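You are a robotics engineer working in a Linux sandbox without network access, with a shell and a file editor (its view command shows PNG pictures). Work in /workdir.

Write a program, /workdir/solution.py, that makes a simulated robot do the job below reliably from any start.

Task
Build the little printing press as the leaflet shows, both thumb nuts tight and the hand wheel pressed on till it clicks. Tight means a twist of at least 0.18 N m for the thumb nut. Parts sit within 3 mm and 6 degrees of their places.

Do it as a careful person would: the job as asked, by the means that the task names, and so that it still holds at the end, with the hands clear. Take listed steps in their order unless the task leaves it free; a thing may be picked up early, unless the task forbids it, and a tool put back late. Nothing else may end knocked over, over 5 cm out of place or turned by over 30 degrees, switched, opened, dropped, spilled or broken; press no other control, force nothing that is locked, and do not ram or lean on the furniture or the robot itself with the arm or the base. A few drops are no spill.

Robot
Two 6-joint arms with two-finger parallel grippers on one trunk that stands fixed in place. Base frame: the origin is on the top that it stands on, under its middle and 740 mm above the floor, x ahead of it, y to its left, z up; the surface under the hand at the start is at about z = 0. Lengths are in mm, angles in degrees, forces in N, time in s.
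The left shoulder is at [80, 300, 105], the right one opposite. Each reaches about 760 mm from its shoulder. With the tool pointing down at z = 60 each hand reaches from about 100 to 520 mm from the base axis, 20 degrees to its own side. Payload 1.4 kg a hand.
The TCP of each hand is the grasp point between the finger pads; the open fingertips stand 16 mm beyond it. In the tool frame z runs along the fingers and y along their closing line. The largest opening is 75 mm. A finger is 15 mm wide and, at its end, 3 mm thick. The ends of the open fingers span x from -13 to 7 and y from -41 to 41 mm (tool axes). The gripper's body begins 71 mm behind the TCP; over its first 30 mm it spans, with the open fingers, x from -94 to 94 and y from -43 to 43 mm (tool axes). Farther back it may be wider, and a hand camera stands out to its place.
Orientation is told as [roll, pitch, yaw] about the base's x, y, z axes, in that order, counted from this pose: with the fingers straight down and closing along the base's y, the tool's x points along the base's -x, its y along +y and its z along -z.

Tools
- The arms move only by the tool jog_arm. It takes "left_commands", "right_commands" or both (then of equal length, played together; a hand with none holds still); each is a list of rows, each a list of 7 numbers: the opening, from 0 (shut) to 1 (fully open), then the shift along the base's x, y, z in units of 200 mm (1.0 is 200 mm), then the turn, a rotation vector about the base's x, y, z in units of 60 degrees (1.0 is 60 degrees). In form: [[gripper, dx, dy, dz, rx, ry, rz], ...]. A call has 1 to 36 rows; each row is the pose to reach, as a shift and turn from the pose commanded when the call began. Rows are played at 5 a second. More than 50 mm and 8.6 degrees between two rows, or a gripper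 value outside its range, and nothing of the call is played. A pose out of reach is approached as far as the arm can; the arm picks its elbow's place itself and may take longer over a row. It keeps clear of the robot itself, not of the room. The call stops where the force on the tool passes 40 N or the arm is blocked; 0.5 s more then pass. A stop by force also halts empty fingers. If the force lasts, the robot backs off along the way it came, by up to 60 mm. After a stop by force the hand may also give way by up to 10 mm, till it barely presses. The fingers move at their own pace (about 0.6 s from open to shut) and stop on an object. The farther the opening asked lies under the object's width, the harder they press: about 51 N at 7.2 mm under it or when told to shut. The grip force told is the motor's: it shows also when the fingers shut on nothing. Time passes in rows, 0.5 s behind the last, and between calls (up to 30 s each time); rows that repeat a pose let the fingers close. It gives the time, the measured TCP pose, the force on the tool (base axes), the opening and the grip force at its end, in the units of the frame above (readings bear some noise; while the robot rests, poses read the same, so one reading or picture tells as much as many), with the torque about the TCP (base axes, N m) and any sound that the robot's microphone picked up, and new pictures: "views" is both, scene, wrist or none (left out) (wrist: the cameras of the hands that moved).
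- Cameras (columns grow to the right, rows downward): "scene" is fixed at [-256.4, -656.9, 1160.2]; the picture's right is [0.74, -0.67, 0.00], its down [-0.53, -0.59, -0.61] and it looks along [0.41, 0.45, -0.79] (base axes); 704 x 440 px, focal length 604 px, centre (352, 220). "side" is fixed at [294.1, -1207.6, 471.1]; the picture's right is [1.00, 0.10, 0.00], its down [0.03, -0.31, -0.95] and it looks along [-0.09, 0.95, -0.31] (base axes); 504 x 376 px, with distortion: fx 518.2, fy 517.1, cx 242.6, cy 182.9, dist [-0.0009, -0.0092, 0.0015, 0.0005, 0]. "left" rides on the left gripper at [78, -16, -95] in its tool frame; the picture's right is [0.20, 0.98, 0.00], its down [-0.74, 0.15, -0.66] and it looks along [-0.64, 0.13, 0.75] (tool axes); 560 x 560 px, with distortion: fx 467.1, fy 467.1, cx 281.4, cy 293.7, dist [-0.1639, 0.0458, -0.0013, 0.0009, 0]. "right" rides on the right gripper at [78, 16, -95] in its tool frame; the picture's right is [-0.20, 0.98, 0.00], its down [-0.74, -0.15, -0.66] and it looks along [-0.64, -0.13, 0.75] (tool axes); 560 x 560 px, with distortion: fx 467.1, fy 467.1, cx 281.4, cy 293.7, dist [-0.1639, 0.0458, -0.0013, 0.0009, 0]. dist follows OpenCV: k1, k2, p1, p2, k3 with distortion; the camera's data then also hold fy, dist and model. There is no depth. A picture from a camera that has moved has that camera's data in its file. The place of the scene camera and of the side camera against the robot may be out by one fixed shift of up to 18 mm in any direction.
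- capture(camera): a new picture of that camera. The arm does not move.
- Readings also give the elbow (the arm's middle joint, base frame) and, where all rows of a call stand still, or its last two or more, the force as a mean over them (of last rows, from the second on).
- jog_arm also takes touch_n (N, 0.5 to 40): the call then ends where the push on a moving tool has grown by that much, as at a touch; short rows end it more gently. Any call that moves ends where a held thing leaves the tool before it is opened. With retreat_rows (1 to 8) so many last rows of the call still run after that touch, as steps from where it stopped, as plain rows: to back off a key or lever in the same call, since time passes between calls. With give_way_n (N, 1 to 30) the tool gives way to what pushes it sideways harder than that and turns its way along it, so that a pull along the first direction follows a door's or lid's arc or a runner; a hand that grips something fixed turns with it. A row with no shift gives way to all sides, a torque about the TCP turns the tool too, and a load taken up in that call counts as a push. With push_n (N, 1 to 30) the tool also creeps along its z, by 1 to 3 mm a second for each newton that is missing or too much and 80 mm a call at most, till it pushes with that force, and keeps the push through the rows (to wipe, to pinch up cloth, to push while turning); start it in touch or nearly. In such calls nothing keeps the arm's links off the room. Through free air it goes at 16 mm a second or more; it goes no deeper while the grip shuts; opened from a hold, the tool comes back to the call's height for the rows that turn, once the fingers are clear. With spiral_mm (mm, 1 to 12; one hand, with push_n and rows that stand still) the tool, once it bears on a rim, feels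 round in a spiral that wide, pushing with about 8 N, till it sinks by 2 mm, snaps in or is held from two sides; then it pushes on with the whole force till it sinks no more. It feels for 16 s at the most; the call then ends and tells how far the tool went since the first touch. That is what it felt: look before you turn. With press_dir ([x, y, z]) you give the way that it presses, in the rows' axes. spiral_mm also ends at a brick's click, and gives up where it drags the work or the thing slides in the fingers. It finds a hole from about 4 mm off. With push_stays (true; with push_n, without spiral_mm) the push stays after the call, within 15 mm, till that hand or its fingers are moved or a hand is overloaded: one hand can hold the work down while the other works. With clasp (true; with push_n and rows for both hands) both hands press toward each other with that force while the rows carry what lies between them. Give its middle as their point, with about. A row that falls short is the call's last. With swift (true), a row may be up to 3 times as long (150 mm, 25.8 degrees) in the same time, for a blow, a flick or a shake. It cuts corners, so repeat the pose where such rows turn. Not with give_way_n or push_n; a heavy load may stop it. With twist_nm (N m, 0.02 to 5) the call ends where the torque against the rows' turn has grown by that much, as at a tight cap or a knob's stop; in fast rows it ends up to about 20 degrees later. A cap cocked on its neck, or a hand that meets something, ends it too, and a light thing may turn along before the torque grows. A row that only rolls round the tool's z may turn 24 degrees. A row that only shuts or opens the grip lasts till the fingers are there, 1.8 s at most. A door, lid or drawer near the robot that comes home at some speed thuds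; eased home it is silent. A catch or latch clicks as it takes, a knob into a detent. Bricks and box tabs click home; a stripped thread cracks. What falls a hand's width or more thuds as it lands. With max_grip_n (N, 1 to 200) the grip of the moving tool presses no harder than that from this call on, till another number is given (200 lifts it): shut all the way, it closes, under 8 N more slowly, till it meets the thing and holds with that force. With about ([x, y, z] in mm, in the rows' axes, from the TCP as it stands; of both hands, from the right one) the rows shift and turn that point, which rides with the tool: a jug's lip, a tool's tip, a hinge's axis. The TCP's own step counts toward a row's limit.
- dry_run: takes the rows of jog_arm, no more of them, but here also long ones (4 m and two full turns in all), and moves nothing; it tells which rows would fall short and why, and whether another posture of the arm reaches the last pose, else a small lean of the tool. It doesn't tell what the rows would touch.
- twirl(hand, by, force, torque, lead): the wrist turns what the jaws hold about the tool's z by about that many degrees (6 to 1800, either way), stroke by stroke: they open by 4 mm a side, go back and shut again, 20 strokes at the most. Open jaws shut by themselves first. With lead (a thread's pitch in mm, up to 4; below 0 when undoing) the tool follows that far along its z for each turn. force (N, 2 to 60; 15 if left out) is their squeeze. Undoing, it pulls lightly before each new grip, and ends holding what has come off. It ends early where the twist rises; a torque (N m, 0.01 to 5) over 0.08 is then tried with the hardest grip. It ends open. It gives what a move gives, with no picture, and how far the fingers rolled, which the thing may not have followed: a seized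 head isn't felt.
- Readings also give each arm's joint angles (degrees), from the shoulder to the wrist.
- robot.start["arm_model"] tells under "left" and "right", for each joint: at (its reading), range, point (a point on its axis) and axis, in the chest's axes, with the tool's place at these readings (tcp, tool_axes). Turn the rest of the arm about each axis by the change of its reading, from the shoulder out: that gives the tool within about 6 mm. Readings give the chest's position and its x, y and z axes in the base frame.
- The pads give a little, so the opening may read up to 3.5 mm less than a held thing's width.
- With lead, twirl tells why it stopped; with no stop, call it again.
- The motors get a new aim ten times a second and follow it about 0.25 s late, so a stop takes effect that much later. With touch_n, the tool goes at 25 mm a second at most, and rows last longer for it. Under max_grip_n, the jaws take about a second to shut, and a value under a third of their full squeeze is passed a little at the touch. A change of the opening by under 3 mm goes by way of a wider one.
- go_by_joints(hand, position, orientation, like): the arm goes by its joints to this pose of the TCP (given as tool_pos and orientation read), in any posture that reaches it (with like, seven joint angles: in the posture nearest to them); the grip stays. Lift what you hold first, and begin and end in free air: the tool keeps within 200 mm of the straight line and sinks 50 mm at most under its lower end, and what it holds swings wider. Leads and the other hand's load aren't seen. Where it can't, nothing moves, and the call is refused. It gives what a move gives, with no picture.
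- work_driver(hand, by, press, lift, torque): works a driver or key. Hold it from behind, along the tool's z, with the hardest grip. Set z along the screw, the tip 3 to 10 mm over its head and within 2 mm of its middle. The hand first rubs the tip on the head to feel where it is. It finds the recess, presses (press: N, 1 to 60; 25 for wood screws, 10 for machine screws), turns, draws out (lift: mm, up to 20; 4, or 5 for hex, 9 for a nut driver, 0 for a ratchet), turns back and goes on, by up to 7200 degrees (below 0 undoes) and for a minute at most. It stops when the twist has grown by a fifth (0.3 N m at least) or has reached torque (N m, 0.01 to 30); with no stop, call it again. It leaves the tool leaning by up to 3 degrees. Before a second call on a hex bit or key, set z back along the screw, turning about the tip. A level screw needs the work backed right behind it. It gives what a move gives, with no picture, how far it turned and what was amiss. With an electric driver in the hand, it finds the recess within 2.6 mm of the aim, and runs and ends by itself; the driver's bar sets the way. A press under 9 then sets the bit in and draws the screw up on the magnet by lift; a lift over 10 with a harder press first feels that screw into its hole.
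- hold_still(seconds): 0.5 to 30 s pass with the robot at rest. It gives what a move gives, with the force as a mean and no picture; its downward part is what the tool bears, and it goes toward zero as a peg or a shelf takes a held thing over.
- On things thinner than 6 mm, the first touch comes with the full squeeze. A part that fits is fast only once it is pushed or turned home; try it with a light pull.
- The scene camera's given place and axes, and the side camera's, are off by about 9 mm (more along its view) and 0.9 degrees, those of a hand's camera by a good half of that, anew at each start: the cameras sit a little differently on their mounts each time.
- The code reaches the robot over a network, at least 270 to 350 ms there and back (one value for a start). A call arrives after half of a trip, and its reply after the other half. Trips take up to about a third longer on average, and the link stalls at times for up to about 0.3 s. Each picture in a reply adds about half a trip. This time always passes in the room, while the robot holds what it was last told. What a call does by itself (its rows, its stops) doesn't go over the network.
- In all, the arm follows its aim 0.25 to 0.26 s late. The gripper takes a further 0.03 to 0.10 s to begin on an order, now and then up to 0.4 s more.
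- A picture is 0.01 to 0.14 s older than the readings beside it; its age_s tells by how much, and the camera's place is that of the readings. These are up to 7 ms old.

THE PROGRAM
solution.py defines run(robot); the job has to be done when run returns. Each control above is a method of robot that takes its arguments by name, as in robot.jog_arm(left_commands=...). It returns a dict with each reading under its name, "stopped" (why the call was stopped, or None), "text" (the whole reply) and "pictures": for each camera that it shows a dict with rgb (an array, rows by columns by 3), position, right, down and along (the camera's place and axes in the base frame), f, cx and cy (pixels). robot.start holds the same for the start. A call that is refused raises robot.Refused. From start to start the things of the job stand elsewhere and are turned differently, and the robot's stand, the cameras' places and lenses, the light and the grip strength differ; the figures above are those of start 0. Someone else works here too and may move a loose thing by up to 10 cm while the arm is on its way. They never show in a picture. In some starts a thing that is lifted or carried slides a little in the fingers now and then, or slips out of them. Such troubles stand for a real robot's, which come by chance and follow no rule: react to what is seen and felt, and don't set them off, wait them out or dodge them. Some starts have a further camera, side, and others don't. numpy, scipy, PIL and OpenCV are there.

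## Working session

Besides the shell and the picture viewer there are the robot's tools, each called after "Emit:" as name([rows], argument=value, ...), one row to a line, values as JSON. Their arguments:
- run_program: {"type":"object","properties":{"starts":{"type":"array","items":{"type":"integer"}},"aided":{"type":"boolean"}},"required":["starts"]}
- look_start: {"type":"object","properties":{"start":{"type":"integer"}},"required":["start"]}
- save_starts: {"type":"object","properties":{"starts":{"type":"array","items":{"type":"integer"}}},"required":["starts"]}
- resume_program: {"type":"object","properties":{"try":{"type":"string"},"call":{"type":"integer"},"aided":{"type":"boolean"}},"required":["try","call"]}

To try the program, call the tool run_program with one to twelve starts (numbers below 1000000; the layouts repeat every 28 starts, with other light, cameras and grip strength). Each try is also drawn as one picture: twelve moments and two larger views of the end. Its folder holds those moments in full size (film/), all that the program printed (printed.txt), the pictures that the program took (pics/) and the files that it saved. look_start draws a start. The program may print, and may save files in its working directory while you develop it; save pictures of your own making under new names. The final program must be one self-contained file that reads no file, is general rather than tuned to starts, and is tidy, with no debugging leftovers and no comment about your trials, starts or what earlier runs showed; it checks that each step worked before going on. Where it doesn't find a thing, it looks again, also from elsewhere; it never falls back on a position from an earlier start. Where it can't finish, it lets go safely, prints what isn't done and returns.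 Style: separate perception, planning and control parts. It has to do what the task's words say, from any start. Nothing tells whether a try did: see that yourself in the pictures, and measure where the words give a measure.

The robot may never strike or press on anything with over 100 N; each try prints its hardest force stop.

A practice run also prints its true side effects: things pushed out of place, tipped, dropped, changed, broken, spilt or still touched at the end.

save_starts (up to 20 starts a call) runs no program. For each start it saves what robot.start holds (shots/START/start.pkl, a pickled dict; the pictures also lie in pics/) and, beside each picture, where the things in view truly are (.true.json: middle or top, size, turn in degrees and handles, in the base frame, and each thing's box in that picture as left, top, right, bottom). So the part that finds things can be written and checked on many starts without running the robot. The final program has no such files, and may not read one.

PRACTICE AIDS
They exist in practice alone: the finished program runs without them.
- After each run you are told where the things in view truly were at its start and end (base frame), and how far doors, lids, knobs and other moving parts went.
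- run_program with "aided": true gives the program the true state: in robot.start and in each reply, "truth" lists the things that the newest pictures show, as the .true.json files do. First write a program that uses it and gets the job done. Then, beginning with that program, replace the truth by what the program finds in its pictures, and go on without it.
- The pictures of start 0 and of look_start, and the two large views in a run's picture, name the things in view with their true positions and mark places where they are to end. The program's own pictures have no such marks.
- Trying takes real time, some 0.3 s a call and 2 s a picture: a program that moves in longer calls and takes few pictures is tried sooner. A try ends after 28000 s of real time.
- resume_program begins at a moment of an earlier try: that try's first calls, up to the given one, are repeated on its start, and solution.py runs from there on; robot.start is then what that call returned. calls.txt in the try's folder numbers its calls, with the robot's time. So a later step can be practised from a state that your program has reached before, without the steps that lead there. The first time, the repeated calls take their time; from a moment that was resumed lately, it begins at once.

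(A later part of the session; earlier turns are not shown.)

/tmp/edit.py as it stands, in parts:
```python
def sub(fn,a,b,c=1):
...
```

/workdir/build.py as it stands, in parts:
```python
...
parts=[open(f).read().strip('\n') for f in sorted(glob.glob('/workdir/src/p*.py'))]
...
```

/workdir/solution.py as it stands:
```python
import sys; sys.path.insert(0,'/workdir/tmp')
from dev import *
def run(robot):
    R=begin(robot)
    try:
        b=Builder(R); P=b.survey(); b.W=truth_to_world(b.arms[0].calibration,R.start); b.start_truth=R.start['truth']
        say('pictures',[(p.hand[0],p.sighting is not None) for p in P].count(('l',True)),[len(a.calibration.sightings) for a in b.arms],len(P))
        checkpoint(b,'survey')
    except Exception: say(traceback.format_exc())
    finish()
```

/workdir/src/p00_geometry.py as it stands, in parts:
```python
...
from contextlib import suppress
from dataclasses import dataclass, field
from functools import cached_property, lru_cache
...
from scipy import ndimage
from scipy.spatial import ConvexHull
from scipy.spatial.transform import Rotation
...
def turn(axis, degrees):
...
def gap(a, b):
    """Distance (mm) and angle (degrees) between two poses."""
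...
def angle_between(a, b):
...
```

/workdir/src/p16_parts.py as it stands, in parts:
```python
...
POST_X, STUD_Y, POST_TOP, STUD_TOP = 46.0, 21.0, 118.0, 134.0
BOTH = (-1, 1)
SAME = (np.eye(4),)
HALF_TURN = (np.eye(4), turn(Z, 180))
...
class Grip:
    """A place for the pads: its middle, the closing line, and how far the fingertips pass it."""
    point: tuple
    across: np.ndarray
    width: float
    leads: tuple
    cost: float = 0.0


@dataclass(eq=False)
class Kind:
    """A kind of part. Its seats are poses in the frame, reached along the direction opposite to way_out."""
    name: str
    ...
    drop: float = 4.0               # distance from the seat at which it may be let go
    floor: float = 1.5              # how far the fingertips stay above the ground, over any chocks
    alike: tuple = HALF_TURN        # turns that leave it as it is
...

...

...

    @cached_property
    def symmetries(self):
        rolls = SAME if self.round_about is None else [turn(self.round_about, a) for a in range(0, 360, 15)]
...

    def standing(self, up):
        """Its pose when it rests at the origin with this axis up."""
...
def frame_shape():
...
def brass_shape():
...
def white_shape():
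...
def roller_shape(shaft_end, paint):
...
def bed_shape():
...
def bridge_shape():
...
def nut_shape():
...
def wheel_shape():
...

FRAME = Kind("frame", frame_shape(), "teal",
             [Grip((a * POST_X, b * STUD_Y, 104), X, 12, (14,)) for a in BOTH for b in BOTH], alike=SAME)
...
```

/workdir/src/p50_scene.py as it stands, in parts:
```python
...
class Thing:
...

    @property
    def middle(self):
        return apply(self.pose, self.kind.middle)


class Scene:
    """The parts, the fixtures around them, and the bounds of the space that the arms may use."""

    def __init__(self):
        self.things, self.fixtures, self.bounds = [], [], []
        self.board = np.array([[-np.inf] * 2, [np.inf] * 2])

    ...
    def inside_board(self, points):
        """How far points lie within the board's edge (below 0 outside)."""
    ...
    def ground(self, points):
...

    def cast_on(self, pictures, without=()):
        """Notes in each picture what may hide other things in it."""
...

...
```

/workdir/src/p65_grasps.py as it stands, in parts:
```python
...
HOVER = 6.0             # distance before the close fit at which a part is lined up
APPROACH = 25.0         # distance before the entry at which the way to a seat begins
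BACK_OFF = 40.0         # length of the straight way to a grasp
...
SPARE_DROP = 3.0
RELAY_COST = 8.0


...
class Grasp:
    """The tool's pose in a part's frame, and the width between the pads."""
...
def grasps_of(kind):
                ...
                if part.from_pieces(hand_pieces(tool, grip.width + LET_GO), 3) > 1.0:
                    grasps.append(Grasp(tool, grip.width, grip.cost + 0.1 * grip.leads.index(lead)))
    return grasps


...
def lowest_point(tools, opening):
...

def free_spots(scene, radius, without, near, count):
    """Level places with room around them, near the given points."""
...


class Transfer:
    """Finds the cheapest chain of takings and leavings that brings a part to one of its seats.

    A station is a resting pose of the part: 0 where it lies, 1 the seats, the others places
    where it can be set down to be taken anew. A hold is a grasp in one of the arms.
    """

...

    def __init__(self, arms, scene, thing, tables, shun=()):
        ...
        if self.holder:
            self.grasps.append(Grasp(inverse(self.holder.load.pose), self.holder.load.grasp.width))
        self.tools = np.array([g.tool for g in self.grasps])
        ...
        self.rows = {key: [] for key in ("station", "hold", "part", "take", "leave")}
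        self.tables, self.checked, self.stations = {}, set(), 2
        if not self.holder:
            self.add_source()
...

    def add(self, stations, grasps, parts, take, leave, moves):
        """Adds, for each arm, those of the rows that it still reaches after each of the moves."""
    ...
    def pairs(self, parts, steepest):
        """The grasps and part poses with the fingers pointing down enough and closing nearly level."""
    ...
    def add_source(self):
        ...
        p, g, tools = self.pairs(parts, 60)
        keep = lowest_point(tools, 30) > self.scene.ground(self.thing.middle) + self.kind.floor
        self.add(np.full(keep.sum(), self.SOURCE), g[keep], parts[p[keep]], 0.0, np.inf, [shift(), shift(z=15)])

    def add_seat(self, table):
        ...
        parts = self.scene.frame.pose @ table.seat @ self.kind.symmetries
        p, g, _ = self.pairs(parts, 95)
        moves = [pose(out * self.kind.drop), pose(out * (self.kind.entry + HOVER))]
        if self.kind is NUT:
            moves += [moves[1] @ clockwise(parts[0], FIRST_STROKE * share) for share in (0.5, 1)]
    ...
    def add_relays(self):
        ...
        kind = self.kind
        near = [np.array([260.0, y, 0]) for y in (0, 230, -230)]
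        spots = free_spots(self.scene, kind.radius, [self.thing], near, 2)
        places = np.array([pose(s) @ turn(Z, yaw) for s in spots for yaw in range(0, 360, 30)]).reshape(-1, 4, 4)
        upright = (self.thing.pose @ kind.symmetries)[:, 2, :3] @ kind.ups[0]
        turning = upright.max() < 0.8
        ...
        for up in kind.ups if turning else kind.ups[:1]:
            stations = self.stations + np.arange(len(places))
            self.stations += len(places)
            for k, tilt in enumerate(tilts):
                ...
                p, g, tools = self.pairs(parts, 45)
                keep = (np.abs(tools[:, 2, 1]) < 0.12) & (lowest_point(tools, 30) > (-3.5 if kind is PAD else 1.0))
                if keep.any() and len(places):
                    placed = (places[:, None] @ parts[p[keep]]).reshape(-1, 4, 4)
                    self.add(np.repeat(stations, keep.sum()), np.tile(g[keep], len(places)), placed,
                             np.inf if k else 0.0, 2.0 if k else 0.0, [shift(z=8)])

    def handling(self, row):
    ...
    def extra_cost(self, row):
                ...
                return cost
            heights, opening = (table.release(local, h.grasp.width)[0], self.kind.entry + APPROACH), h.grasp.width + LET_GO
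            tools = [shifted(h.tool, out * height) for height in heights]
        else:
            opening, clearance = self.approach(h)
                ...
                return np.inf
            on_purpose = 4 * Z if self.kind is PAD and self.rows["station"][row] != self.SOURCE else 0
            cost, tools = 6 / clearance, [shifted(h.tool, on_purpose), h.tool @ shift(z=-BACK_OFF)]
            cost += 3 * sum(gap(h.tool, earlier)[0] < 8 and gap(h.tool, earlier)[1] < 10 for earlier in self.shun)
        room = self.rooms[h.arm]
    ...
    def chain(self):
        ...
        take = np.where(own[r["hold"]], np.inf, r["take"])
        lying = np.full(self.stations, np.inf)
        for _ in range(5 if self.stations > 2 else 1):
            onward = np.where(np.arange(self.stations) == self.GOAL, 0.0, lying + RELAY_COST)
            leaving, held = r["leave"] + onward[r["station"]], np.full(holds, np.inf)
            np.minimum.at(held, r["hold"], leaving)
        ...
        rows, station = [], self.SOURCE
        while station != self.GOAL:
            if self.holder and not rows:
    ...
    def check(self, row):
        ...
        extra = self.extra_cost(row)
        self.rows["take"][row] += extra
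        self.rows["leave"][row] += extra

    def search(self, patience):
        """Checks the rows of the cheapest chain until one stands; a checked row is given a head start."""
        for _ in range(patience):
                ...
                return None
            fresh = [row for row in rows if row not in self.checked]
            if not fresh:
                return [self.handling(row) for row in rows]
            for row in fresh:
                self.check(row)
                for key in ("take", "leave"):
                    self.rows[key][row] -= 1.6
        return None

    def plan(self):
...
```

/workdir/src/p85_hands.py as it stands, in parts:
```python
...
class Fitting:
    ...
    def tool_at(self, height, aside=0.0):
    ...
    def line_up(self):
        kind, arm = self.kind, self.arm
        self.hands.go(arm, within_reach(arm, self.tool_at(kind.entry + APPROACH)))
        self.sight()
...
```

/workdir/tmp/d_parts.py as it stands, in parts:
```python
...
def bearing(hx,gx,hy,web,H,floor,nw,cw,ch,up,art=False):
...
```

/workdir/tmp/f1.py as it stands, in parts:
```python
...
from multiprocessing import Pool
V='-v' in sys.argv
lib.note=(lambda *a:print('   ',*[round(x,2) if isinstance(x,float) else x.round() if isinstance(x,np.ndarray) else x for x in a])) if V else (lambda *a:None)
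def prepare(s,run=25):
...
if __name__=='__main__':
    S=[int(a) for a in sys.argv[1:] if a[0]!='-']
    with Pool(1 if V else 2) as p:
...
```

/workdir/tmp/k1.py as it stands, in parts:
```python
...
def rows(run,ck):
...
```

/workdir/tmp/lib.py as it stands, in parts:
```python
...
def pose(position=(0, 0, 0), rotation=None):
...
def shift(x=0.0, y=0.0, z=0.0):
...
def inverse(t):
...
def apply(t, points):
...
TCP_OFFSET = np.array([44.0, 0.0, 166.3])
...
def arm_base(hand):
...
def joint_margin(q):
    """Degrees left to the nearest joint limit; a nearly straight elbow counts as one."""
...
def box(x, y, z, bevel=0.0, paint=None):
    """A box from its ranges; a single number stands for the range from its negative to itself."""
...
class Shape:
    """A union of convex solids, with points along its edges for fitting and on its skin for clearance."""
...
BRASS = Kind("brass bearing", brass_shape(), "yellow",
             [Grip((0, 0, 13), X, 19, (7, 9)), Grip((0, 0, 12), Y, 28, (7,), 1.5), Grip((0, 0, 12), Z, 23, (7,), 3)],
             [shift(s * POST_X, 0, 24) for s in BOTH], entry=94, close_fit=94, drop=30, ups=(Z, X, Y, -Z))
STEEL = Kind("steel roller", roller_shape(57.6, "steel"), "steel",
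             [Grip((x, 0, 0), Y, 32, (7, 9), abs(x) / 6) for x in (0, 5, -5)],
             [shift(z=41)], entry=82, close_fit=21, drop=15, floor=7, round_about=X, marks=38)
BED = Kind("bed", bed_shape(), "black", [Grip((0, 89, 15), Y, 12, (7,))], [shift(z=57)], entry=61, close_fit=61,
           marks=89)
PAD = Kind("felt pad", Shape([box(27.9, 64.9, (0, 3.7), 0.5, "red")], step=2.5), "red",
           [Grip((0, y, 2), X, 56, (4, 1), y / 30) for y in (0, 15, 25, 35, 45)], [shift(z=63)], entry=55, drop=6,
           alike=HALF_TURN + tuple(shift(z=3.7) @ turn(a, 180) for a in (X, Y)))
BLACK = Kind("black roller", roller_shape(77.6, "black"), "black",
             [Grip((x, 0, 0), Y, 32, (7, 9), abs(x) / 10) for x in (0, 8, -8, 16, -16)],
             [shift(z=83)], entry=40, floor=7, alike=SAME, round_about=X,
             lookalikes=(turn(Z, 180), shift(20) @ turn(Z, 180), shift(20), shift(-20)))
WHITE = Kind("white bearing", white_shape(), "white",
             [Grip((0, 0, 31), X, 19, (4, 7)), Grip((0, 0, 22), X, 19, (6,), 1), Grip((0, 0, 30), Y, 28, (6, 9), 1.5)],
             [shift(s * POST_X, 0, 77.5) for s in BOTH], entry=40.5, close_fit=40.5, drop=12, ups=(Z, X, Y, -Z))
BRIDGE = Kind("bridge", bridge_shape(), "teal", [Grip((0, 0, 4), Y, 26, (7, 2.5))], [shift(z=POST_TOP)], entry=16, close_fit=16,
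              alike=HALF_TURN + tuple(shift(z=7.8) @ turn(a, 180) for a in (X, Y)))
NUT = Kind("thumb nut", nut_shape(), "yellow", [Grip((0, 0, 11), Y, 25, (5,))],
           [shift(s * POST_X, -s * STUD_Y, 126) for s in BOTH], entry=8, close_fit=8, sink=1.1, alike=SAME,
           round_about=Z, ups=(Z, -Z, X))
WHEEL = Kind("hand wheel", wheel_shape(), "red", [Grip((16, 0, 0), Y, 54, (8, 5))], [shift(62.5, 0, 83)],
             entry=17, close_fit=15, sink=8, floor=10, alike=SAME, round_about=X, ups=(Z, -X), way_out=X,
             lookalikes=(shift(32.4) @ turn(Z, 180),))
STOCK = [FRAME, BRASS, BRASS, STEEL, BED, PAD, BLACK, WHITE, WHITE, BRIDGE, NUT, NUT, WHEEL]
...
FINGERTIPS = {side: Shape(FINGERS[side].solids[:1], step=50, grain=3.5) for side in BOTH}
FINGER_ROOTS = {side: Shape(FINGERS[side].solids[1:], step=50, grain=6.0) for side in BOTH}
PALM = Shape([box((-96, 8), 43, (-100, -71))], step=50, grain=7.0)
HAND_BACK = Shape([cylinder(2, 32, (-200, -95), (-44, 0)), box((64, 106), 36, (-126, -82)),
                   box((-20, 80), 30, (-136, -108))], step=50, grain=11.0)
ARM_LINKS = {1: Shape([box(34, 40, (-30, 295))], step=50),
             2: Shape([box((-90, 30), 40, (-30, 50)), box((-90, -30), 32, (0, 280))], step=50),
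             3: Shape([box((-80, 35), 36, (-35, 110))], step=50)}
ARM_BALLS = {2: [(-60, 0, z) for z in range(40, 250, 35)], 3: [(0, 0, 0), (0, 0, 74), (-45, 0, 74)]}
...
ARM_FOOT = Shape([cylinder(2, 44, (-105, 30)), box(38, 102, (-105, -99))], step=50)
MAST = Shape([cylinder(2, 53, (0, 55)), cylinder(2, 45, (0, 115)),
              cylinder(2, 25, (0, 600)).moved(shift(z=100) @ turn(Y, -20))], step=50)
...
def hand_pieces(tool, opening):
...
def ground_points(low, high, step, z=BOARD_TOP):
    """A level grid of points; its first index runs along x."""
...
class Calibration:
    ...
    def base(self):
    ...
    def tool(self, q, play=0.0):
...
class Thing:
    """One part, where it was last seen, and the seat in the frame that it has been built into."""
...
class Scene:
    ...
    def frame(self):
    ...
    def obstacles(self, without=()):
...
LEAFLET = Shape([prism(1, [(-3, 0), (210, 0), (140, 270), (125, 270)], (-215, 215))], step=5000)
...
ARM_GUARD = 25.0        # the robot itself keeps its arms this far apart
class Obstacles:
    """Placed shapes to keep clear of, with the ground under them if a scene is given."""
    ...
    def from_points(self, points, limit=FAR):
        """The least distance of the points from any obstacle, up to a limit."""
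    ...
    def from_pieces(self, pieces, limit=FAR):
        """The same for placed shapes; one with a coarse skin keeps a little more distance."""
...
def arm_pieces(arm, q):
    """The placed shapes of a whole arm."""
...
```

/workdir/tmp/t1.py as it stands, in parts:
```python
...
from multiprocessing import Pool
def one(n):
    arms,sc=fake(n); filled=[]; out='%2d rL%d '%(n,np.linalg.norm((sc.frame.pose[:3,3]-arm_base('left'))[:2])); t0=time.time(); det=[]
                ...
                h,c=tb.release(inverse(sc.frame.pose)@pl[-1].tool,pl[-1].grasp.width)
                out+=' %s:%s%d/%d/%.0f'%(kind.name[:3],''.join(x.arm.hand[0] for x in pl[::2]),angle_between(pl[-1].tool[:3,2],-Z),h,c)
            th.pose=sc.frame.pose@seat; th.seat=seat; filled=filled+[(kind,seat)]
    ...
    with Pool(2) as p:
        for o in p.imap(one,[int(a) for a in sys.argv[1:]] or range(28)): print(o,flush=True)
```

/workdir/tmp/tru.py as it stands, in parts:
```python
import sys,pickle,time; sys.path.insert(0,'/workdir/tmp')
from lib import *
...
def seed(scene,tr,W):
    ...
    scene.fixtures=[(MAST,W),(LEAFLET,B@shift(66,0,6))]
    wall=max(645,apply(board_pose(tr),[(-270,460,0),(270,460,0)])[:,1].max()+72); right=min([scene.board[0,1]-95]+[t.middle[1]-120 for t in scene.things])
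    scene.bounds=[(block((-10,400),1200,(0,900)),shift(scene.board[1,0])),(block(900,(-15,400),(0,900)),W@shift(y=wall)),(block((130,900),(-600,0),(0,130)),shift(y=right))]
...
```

```bash
cd /workdir && cat > tmp/t6.py <<'E'
"""which obstacle rules rows out. usage: t6.py layout:kind[index]:station ..."""
from tru import *
import lib
from multiprocessing import Pool
NM={id(k.shape):k.name[:5] for k in STOCK}; NM.update({id(MAST):'mast',id(LEAFLET):'leaf',id(ARM_FOOT):'foot',id(PALM):'palm',id(HAND_BACK):'back'})
for d,n in ((FINGERTIPS,'tip'),(FINGER_ROOTS,'root')): NM.update({id(v):n for v in d.values()})
NM.update({id(v):'link%d'%k for k,v in ARM_LINKS.items()})
def why(arm,sc,th,q,opening):
    if joint_margin(q)<.5: return (-30,'joint')
    links=arm.calibration.links(q); tool=links[-1]@pose(TCP_OFFSET); mine=hand_pieces(tool,opening); balls=np.vstack([apply(links[k],ARM_BALLS[k]) for k in ARM_BALLS]); out=[]
    groups=[(sc.obstacles([th])+sc.bounds+[(ARM_FOOT,arm.calibration.base@pose(arm_base(arm.hand)))],0,''),(arm_pieces(arm.other,arm.other.parking),ARM_GUARD,'o-'),([(ARM_LINKS[1],links[1])],0,'own-')]
    for g,guard,pre in groups:
        for s,t in g:
            O=Obstacles([(s,t)]); nm=pre+NM.get(id(s),'bound')
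            out+=[(O.from_pieces([p],60)-guard,NM[id(p[0])]+'/'+nm) for p in mine]
            if pre!='own-': out.append((O.from_points(balls,100)-40-guard,'arm/'+nm))
    return min(out)
def one(spec):
    n,name,st=spec.split(':'); idx=int(name[3:] or 0); arms,sc=fake(int(n)); filled=[]
    for kind in (BRASS,STEEL,BED,PAD,BLACK,WHITE,BRIDGE,NUT,WHEEL):
        things=[t for t in sc.things if t.kind is kind]
        while len(things)<len(kind.seats): things.append(Thing(kind,shift(300,-20,6))); sc.things.append(things[-1])
        for i,(th,seat) in enumerate(zip(things,kind.seats)):
            if kind.name[:3]==name[:3] and i==idx:
                tb=SeatTable(kind,seat,filled); tr=Transfer(arms,sc,th,[tb]); rows=np.flatnonzero(np.array(tr.rows['station'])==int(st)); res=[]
                for r in rows:
                    h=tr.handling(r); op=h.grasp.width+LET_GO
                    if st=='1':
                        local=inverse(sc.frame.pose)@h.tool; o=sc.frame.pose[:3,:3]@kind.way_out
                        if not np.isfinite(tb.cost(local,h.grasp.width,False)): continue
                        tools=[shifted(h.tool,o*x) for x in (tb.release(local,h.grasp.width)[0],kind.entry+APPROACH)]
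                    else: tools=[h.tool,h.tool@shift(z=-BACK_OFF)]
                    w=[why(h.arm,sc,th,within_reach(h.arm,t),op) for t in tools]
                    res.append((min(w)[0],f'{h.arm.hand[0]} w{h.grasp.width} z{h.tool[:3,2].round(1)} '+' '.join('%.0f:%s'%x for x in w)))
                res.sort(reverse=True)
                return spec+f' {len(res)}\n    '+'\n    '.join(sum([[x[1] for x in res if x[1][0]==a][:2] for a in 'lr'],[]))
            th.pose=sc.frame.pose@seat; th.seat=seat; filled=filled+[(kind,seat)]
if __name__=='__main__':
    with Pool(2) as p:
        for o in p.imap(one,sys.argv[1:]): print(o,flush=True)
E
cd tmp; export OMP_NUM_THREADS=1; python3 t6.py 2:bra1:0 3:bra0:0 6:han:1 16:han:1 19:han:1 23:han:1 17:whi1:0 18:whi0:0 7:bed:0
```

```text
2:bra1:0 60
    l w19 z[ 0.  -0.3 -1. ] -4:back/own-link1 2:back/own-link1
    l w19 z[ 0.  -0.3 -1. ] -5:back/own-link1 1:back/own-link1
    r w19 z[-0.1  0.6 -0.8] -12:root/o-link1 12:root/o-link1
    r w19 z[-0.1  0.7 -0.7] -13:back/black -5:back/black
3:bra0:0 24
    l w28 z[-0.   0.1 -1. ] -9:palm/own-link1 -3:root/own-link1
    l w28 z[-0.   0.3 -1. ] -9:back/own-link1 -9:back/own-link1
    r w28 z[-0.1  0.7 -0.7] -36:root/o-link1 -13:root/o-link1
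    r w28 z[-0.1  0.6 -0.8] -43:root/o-link1 -23:root/o-link1
6:han:1 0
    
16:han:1 48
    l w54 z[-0.1  0.  -1. ] 7:root/thumb 3:tip/own-link1
    l w54 z[-0.1  0.  -1. ] 7:tip/own-link1 2:tip/own-link1
    r w54 z[ 0.4  0.5 -0.8] 3:root/thumb 1:tip/o-link1
    r w54 z[ 0.4  0.5 -0.8] 3:root/thumb 1:tip/o-link1
19:han:1 4
    l w54 z[ 0.2 -0.2 -1. ] 5:root/thumb -16:root/leaf
    l w54 z[ 0.2 -0.2 -1. ] 5:root/thumb -18:root/leaf
23:han:1 2
    l w54 z[ 0.2 -0.2 -1. ] 5:root/thumb -1:root/leaf
    l w54 z[ 0.2 -0.2 -1. ] 5:root/thumb -3:root/leaf
17:whi1:0 42
    l w28 z[ 0. -0. -1.] 2:root/bed 13:tip/bed
    l w28 z[ 0. -0. -1.] 0:root/bed 12:tip/bed
    r w19 z[ 0.6  0.2 -0.8] -14:back/black -9:back/frame
    r w19 z[ 0.6  0.3 -0.7] -15:back/black -10:back/black
18:whi0:0 71
    l w19 z[ 0.1 -0.2 -1. ] -3:root/bed -3:tip/bed
    l w19 z[ 0.1 -0.2 -1. ] -3:back/frame -3:tip/bed
    r w19 z[-0.2  0.3 -0.9] 2:root/bed 5:tip/bed
    r w19 z[-0.1  0.2 -1. ] 1:root/bed 2:tip/bed
7:bed:0 5
    l w12 z[ 0.1  0.1 -1. ] 35:arm/o-back 35:arm/o-back
    l w12 z[ 0.  0. -1.] 35:arm/o-back 35:arm/o-back
```

```bash
cd /workdir && python3 - <<'E'
import sys; sys.path.insert(0,'/workdir/tmp')
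from edit import sub
f='src/p16_parts.py'
sub(f,'''    """A place for the pads: its middle, the closing line, and how far the fingertips pass it."""''','''    """A place for the pads: its middle, the closing line, and how far the fingertips pass it.

    A skew grip holds a part by two of its edges: good enough to move it, not to build it in.
    """''')
sub(f,'''    cost: float = 0.0


@dataclass(eq=False)
class Kind''','''    cost: float = 0.0
    skew: bool = False


@dataclass(eq=False)
class Kind''')
sub(f,'''    floor: float = 1.5              # how far the fingertips stay above the ground, over any chocks''','''    chocks: float = 0.0             # the height of what keeps it from rolling where it is first found''')
s=open(f).read()
i=s.index('FRAME = Kind('); j=s.index('STOCK = ')
s=s[:i]+'''def skew_grips(height):
    """Grips over two opposite upright edges of a bearing."""
    lines = [apply(turn(Z, angle), X) for angle in (30, 60, -30, -60)]
    return [Grip((0, 0, height), line, round(np.abs(line) @ (18.8, 27.8, 0)), (7,), 4, skew=True) for line in lines]


FRAME = Kind("frame", frame_shape(), "teal", [], alike=SAME)
BRASS = Kind("brass bearing", brass_shape(), "yellow",
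             [Grip((0, 0, 13), X, 19, (7, 9)), Grip((0, 0, 12), Y, 28, (7,), 1.5), Grip((0, 0, 12), Z, 23, (7,), 3),
              *skew_grips(13)],
             [shift(s * POST_X, 0, 24) for s in BOTH], entry=94, close_fit=94, drop=30, ups=(Z, X, Y, -Z))
STEEL = Kind("steel roller", roller_shape(57.6, "steel"), "steel",
             [Grip((x, 0, 0), Y, 32, (7, 9), abs(x) / 6) for x in (0, 5, -5)],
             [shift(z=41)], entry=82, close_fit=21, drop=15, chocks=5, round_about=X, marks=38)
BED = Kind("bed", bed_shape(), "black", [Grip((0, 89, 15), Y, 12, (7,)), Grip((0, 89, 15), Y, 12, (5, 3.5), 3)],
           [shift(z=57)], entry=61, close_fit=61, marks=89)
PAD = Kind("felt pad", Shape([box(27.9, 64.9, (0, 3.7), 0.5, "red")], step=2.5), "red",
           [Grip((0, y, 2), X, 56, (4, 1.5), y / 30) for y in (0, 15, 25, 35, 45)], [shift(z=63)], entry=55, drop=6,
           alike=HALF_TURN + tuple(shift(z=3.7) @ turn(a, 180) for a in (X, Y)))
BLACK = Kind("black roller", roller_shape(77.6, "black"), "black",
             [Grip((x, 0, 0), Y, 32, (7, 9), abs(x) / 10) for x in (0, 8, -8, 16, -16)],
             [shift(z=83)], entry=40, chocks=5, alike=SAME, round_about=X,
             lookalikes=(turn(Z, 180), shift(20) @ turn(Z, 180), shift(20), shift(-20)))
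WHITE = Kind("white bearing", white_shape(), "white",
             [Grip((0, 0, 31), X, 19, (4, 7)), Grip((0, 0, 22), X, 19, (6,), 1), Grip((0, 0, 30), Y, 28, (6, 9), 1.5),
              *skew_grips(30)],
             [shift(s * POST_X, 0, 77.5) for s in BOTH], entry=40.5, close_fit=40.5, drop=12, ups=(Z, X, Y, -Z))
BRIDGE = Kind("bridge", bridge_shape(), "teal",
              [Grip((0, 0, 4), Y, 26, (7, 2.5, 0.5)), Grip((POST_X, 0, 4), Y, 64, (7, 2.5), 3)],
              [shift(z=POST_TOP)], entry=16, close_fit=16,
              alike=HALF_TURN + tuple(shift(z=7.8) @ turn(a, 180) for a in (X, Y)))
NUT = Kind("thumb nut", nut_shape(), "yellow", [Grip((0, 0, 11), Y, 25, (5,))],
           [shift(s * POST_X, -s * STUD_Y, 126) for s in BOTH], entry=8, close_fit=8, sink=1.1, alike=SAME,
           round_about=Z, ups=(Z, -Z, X))
WHEEL = Kind("hand wheel", wheel_shape(), "red", [Grip((16, 0, 0), Y, 54, (8, 5)), Grip((16, 0, 20), X, 16, (7,), 2.5)],
             [shift(62.5, 0, 83)], entry=17, close_fit=15, sink=8, chocks=8, alike=SAME, round_about=X, ups=(Z, -X),
             way_out=X, lookalikes=(shift(32.4) @ turn(Z, 180),))
'''+s[j:]
open(f,'w').write(s)

f='src/p65_grasps.py'
sub(f,'''    cost: float = 0.0


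@lru''','''    cost: float = 0.0
    skew: bool = False


@lru''')
sub(f,'grip.cost + 0.1 * grip.leads.index(lead)))','grip.cost + 0.1 * grip.leads.index(lead), grip.skew))')
sub(f,'''APPROACH = 25.0         # distance before the entry at which the way to a seat begins''','''APPROACH = 19.0         # height over that place at which the way to a seat begins''')
s=open(f).read()
i=s.index('def free_spots'); j=s.index('class Transfer')
s=s[:i]+'''def finished_press(scene):
    return [(kind.shape, scene.frame.pose @ seat) for kind in dict.fromkeys(STOCK) for seat in kind.seats]


def free_places(scene, thing, up, step=5.0):
    """Level poses at which a part can be set down with room around it: between the arms and before each."""
    kind, points = thing.kind, ground_points((110, -420), (520, 620), step)

    def distance_from(marked):
        return ndimage.distance_transform_edt(np.pad(~marked, 1))[1:-1, 1:-1] * step

    def ground_plan(pieces):
        marked = np.zeros(points.shape[:2], np.uint8)
        for shape, t in pieces:
            cells = (apply(t, shape.corners) - points[0, 0])[:, 1::-1] / step
            cv2.fillConvexPoly(marked, cv2.convexHull(cells.round().astype(np.int32)), 1)
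        return marked > 0

    inside = scene.inside_board(points)
    room = distance_from(ground_plan(scene.obstacles([thing]) + scene.bounds + finished_press(scene)))
    edge = distance_from((np.abs(inside) < step) | (inside < (-120 if kind.round_about is not X else 0)))
    strips = ground_plan([(k.shape, t) for k, t in scene.rests]) | scene.on_wood(points)
    uneven = distance_from(strips) < 12
    merits = np.minimum(room, 55) - 20 * (inside < 0) - 25 * uneven
    merits[(room < 12) | (edge < 6) | (uneven & kind.small)] = -1000
    places = []
    for yaw in range(0, 360, 30):
        footprint = np.zeros((45, 45), np.uint8)
        cells = apply(turn(Z, yaw) @ kind.standing(up), kind.shape.corners)[:, 1::-1] / step + 22
        cv2.fillConvexPoly(footprint, cv2.convexHull(cells.round().astype(np.int32)), 1)
        worst = cv2.erode(merits.astype(np.float32), footprint)
        for centre in ((270, 0), (270, 250), (270, -250)):
            merit = worst - 0.15 * np.linalg.norm(points[..., :2] - centre, axis=-1)
            for _ in range(2):
                spot = points[np.unravel_index(np.argmax(merit), merit.shape)]
                if merit.max() > -500:
                    places.append(shift(*spot[:2], scene.ground(spot)) @ turn(Z, yaw))
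                merit[np.linalg.norm(points - spot, axis=-1) < 70] = -1000
    return np.unique(np.reshape(places, (-1, 4, 4)), axis=0)


'''+s[j:]
open(f,'w').write(s)
sub(f,'''    where it can be set down to be taken anew. A hold is a grasp in one of the arms.''','''    where it can be set down to be taken anew. A hold is a grasp in one of the arms.
    With no seats given, the chain ends at one of those other places.''')
sub(f,'''            self.grasps.append(Grasp(inverse(self.holder.load.pose), self.holder.load.grasp.width))''','''            self.grasps.append(replace(self.holder.load.grasp, tool=inverse(self.holder.load.pose)))''')
sub('src/p00_geometry.py','dataclass, field','dataclass, field, replace')
sub(f,'''        keep = lowest_point(tools, 30) > self.scene.ground(self.thing.middle) + self.kind.floor
''','''        keep = lowest_point(tools, 30) > self.scene.floor_at(self.thing) + self.kind.skim
''')
sub('src/p16_parts.py','''    @cached_property
    def symmetries''','''    @property
    def skim(self):
        """How near the fingertips may come to the ground; for a thin part they touch it."""
        return 0.8 if (self.shape.high - self.shape.low).min() > 5 else -0.6

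    @cached_property
    def symmetries''')
sub('src/p50_scene.py','''    def cast_on(''','''    def floor_at(self, thing):
        """The level of the ground at a thing, or of its chocks while it lies between them."""
        resting = any(kind is thing.kind and gap(t, thing.pose)[0] < 10 for kind, t in self.rests)
        return self.ground(thing.middle) + resting * thing.kind.chocks

    def on_wood(self, points):
        return cKDTree(self.wood).query(points[..., :2])[0] < 4

    def cast_on(''')
sub('src/p50_scene.py','''        self.board = np''','''        self.rests, self.wood = [], np.zeros((0, 2))     # where parts lay on strips, and where bare strips show
        self.board = np''')
sub('src/p00_geometry.py','import ConvexHull','import ConvexHull, cKDTree')
sub(f,'''        p, g, _ = self.pairs(parts, 95)
''','''        p, g, _ = self.pairs(parts, 95)
        p, g = (index[[not self.grasps[k].skew for k in g]] for index in (p, g))
''')
sub(f,'''        near = [np.array([260.0, y, 0]) for y in (0, 230, -230)]
        spots = free_spots(self.scene, kind.radius, [self.thing], near, 2)
        places = np.array([pose(s) @ turn(Z, yaw) for s in spots for yaw in range(0, 360, 30)]).reshape(-1, 4, 4)
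''','')
sub(f,'''            stations = self.stations + np.arange(len(places))
''','''            places = free_places(self.scene, self.thing, up)
            stations = self.stations + np.arange(len(places))
''')
sub(f,'''                keep = (np.abs(tools[:, 2, 1]) < 0.12) & (lowest_point(tools, 30) > (-3.5 if kind is PAD else 1.0))
                if keep.any() and len(places):
                    placed = (places[:, None] @ parts[p[keep]]).reshape(-1, 4, 4)
                    self.add(np.repeat(stations, keep.sum()), np.tile(g[keep], len(places)), placed,
                             np.inf if k else 0.0, 2.0 if k else 0.0, [shift(z=8)])
''','''                spare = lowest_point(tools, 30) - kind.skim
                keep = (np.abs(tools[:, 2, 1]) < 0.12) & (spare > -FALL * (not kind.small))
                if keep.any() and len(places):
                    p, g, spare = p[keep], g[keep], np.tile(spare[keep], len(places))
                    placed = shifted((places[:, None] @ parts[p]).reshape(-1, 4, 4), np.outer(np.maximum(-spare, 0), Z))
                    self.add(np.repeat(stations, len(p)), np.tile(g, len(places)), placed,
                             np.where(spare > 0.3, 0.0, np.inf) + (np.inf if k else 0.0),
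                             2.0 * bool(k) + 0.3 * np.maximum(-spare, 0), [shift(z=8)])
''')
sub(f,'RELAY_COST = 8.0','FALL = 6.0              # how far a flat part may fall where the fingertips reach below it\nRELAY_COST = 8.0')
sub(f,'''            heights, opening = (table.release(local, h.grasp.width)[0], self.kind.entry + APPROACH), h.grasp.width + LET_GO
            tools = [shifted(h.tool, out * height) for height in heights]
''','''            ways = (table.release(local, h.grasp.width)[0] * out, (self.kind.entry + HOVER) * out + APPROACH * Z)
            tools, opening = [shifted(h.tool, way) for way in ways], h.grasp.width + LET_GO
''')
sub(f,'''            on_purpose = 4 * Z if self.kind is PAD and self.rows["station"][row] != self.SOURCE else 0
            cost, tools = 6 / clearance, [shifted(h.tool, on_purpose), h.tool @ shift(z=-BACK_OFF)]
''','''            cost, tools = 6 / clearance, [shifted(h.tool, 2.5 * Z), h.tool @ shift(z=-BACK_OFF)]
''')
sub(f,'''            onward = np.where(np.arange(self.stations) == self.GOAL, 0.0, lying + RELAY_COST)
''','''            onward = np.where(ends, 0.0, lying + RELAY_COST)
''')
sub(f,'''        lying = np.full(self.stations, np.inf)
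''','''        lying, ends = np.full(self.stations, np.inf), np.arange(self.stations) >= self.GOAL
        ends[2:] = not self.seats
''')
sub(f,'while station != self.GOAL:','while not ends[station]:')
sub(f,'''        self.tables, self.checked, self.stations = {}, set(), 2
''','''        self.seats, self.tables, self.checked, self.stations = tables, {}, set(), 2
''')
sub(f,'''        self.rows["take"][row] += extra
        self.rows["leave"][row] += extra
''','''        for key in ("take", "leave"):
            self.rows[key][row] += extra - HEAD_START
        return np.isfinite(extra)
''')
sub(f,'''        """Checks the rows of the cheapest chain until one stands; a checked row is given a head start."""''','''        """Checks the rows of the cheapest chain, those at its ends first, until a chain stands."""''')
sub(f,'''            fresh = [row for row in rows if row not in self.checked]
            if not fresh:
                return [self.handling(row) for row in rows]
            for row in fresh:
                self.check(row)
                for key in ("take", "leave"):
                    self.rows[key][row] -= 1.6
''','''            if self.checked.issuperset(rows):
                return [self.handling(row) for row in rows]
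            all(row in self.checked or self.check(row) for row in rows[-1:] + rows[:-1])
''')
sub(f,'RELAY_COST = 8.0','RELAY_COST = 8.0\nHEAD_START = 1.6        # by how much a handling that has been checked is preferred')
sub('src/p85_hands.py','within_reach(arm, self.tool_at(kind.entry + APPROACH))','within_reach(arm, shift(z=APPROACH) @ self.tool_at(kind.entry + HOVER))')
sub('tmp/tru.py','''    wall=max(''','''    scene.rests=[(t.kind,t.pose) for t in scene.things if t.kind in (STEEL,BLACK,PAD,BRIDGE,WHEEL,BED)]
    scene.wood=np.array([apply(B,(x,y,0))[:2] for x in (-102,22) for y in range(325,400,4)])
    wall=max(''')
sub('tmp/t1.py',"Thing(kind,shift(300,-20,6))","Thing(kind,shift(200,-130,6))")
sub('tmp/t5.py',"Thing(kind,shift(300,-20,6))","Thing(kind,shift(200,-130,6))")
sub('tmp/t6.py',"tools=[shifted(h.tool,o*x) for x in (tb.release(local,h.grasp.width)[0],kind.entry+APPROACH)]","tools=[shifted(h.tool,x) for x in (o*tb.release(local,h.grasp.width)[0],o*(kind.entry+HOVER)+APPROACH*Z)]")
sub('tmp/t1.py',"""out+=' %s:%s%d/%d/%.0f'%(kind.name[:3],''.join(x.arm.hand[0] for x in pl[::2]),angle_between(pl[-1].tool[:3,2],-Z),h,c)""","""out+=' %s:%s%d/%d/%.0f%s'%(kind.name[:3],''.join(x.arm.hand[0].upper() if x.grasp.skew else x.arm.hand[0] for x in pl[::2]),angle_between(pl[-1].tool[:3,2],-Z),h,c,'*'*(pl[-1].grasp.cost>2.4)) if len(pl)>2 or pl[-1].grasp.cost>2.4 or V else ''
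                if kind is NUT:
                    st=plan_strokes([Room(a,sc,[th],a.other.parking) for a in arms],sc.frame.pose@seat); out+=' (%s)'%(st and '%s%d/%d'%(st.arm.hand[0],st.angle,angle_between(st.tool[:3,2],-Z)))""")
sub('tmp/t1.py',"def one(n):","V='-v' in sys.argv\ndef one(n):")
sub('tmp/t1.py',"for a in sys.argv[1:]]","for a in sys.argv[1:] if a[0]!='-']")
E
python3 build.py; cd tmp; export OMP_NUM_THREADS=1; timeout 575 python3 t1.py
```

```text
 0 rL324  (l140/15) (l150/7) 10s
 1 rL226  bri:r37/0/3* (l150/0) (l130/7) 11s
 2 rL306  bra:Ll0/12/4 fel:ll0/2/3 bla:rl14/0/7 (l140/15) (l150/0) han:l0/0/5* 6s
 3 rL311  BRA:NONE bra:ll14/18/5 fel:ll0/2/3 whi:lr29/0/3 bri:l45/0/3* (l140/7) (l150/0) 10s
 4 rL362  bri:rl22/0/5 thu:rl15/0/5 (l150/7) (l140/22) han:rl7/0/7 3s
 5 rL364  (l140/15) (l150/15) han:rl0/0/8 5s
 6 rL206  fel:ll0/2/3 bla:rl14/0/7 (l150/0) (l120/7) han:rl37/0/3* 8s
 7 rL325  bed:l29/0/8* (l150/7) (l150/22) han:r67/0/4* 3s
 8 rL348  whi:ll14/0/5 bri:l45/0/3* (l150/7) (l140/15) 6s
 9 rL275  whi:rl22/0/4 (l150/0) (l150/7) 4s
10 rL338  bra:rl14/15/4 bri:rl14/0/8 (l150/22) (l150/0) 6s
11 rL254  fel:ll0/2/3 whi:rl15/0/5 (l150/0) (l150/7) han:rl7/0/7 4s
12 rL204  whi:ll15/0/5 (l150/0) (l110/7) 7s
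13 rL181  fel:ll0/2/3 (l140/7) (l130/7) han:rl0/0/8 5s
14 rL348  (l140/7) (l130/15) 4s
15 rL361  bra:ll7/24/4 bra:ll22/15/4 (l150/15) thu:rl22/0/4 (l130/15) han:l30/4/3* 5s
16 rL150  bra:lr37/15/4 fel:ll0/2/3 (l150/0) (r50/45) han:rl7/0/7 7s
17 rL282  bed:l22/0/8* whi:Ll15/0/5 (l150/7) (l150/7) 7s
18 rL370  WHI:NONE (l140/15) (l130/22) 7s
19 rL387  (l140/7) (l70/15) han:l22/4/3* 4s
20 rL267  (l150/0) (l150/7) 3s
21 rL232  fel:ll0/2/3 whi:lr37/0/3 (l120/7) (l150/0) 5s
22 rL356  whi:rl15/0/5 thu:rl15/0/5 (l140/7) (l150/15) 4s
23 rL421  bra:ll22/15/4 (l130/15) (l50/22) han:rl16/0/5 2s
24 rL395  bla:rl14/0/7 (l130/22) (l140/15) han:rl7/0/8 3s
25 rL414  bed:l29/0/8* (r50/15) (l140/15) 2s
26 rL192  bra:lr29/12/3 fel:ll0/2/3 whi:lr37/0/3 bri:rl14/0/8 THU:NONE (l150/0) 4s
27 rL326  bla:rl14/0/7 (l150/15) (l140/7) han:rl0/0/8 5s
```

```bash
cd /workdir; ls; wc -l src/*.py; cat build.py
```

```text
build.py
pics
runs
shots
solution.py
src
start0
tmp
   112 src/p00_geometry.py
    83 src/p10_kinematics.py
   112 src/p15_shapes.py
   215 src/p16_parts.py
   204 src/p20_camera.py
   156 src/p30_calibration.py
   115 src/p40_fitting.py
    64 src/p50_scene.py
   244 src/p55_finding.py
   197 src/p60_clearance.py
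    61 src/p62_survey.py
   315 src/p65_grasps.py
    29 src/p67_strokes.py
   167 src/p70_arm.py
   177 src/p80_eyes.py
   225 src/p85_hands.py
    38 src/p90_builder.py
  2514 total
import glob,sys
parts=[open(f).read().strip('\n') for f in sorted(glob.glob('/workdir/src/p*.py'))]
txt='\n\n\n'.join(parts)+'\n'
open('/workdir/tmp/lib.py','w').write(txt)
if len(sys.argv)>1: open('/workdir/solution.py','w').write(txt)
```

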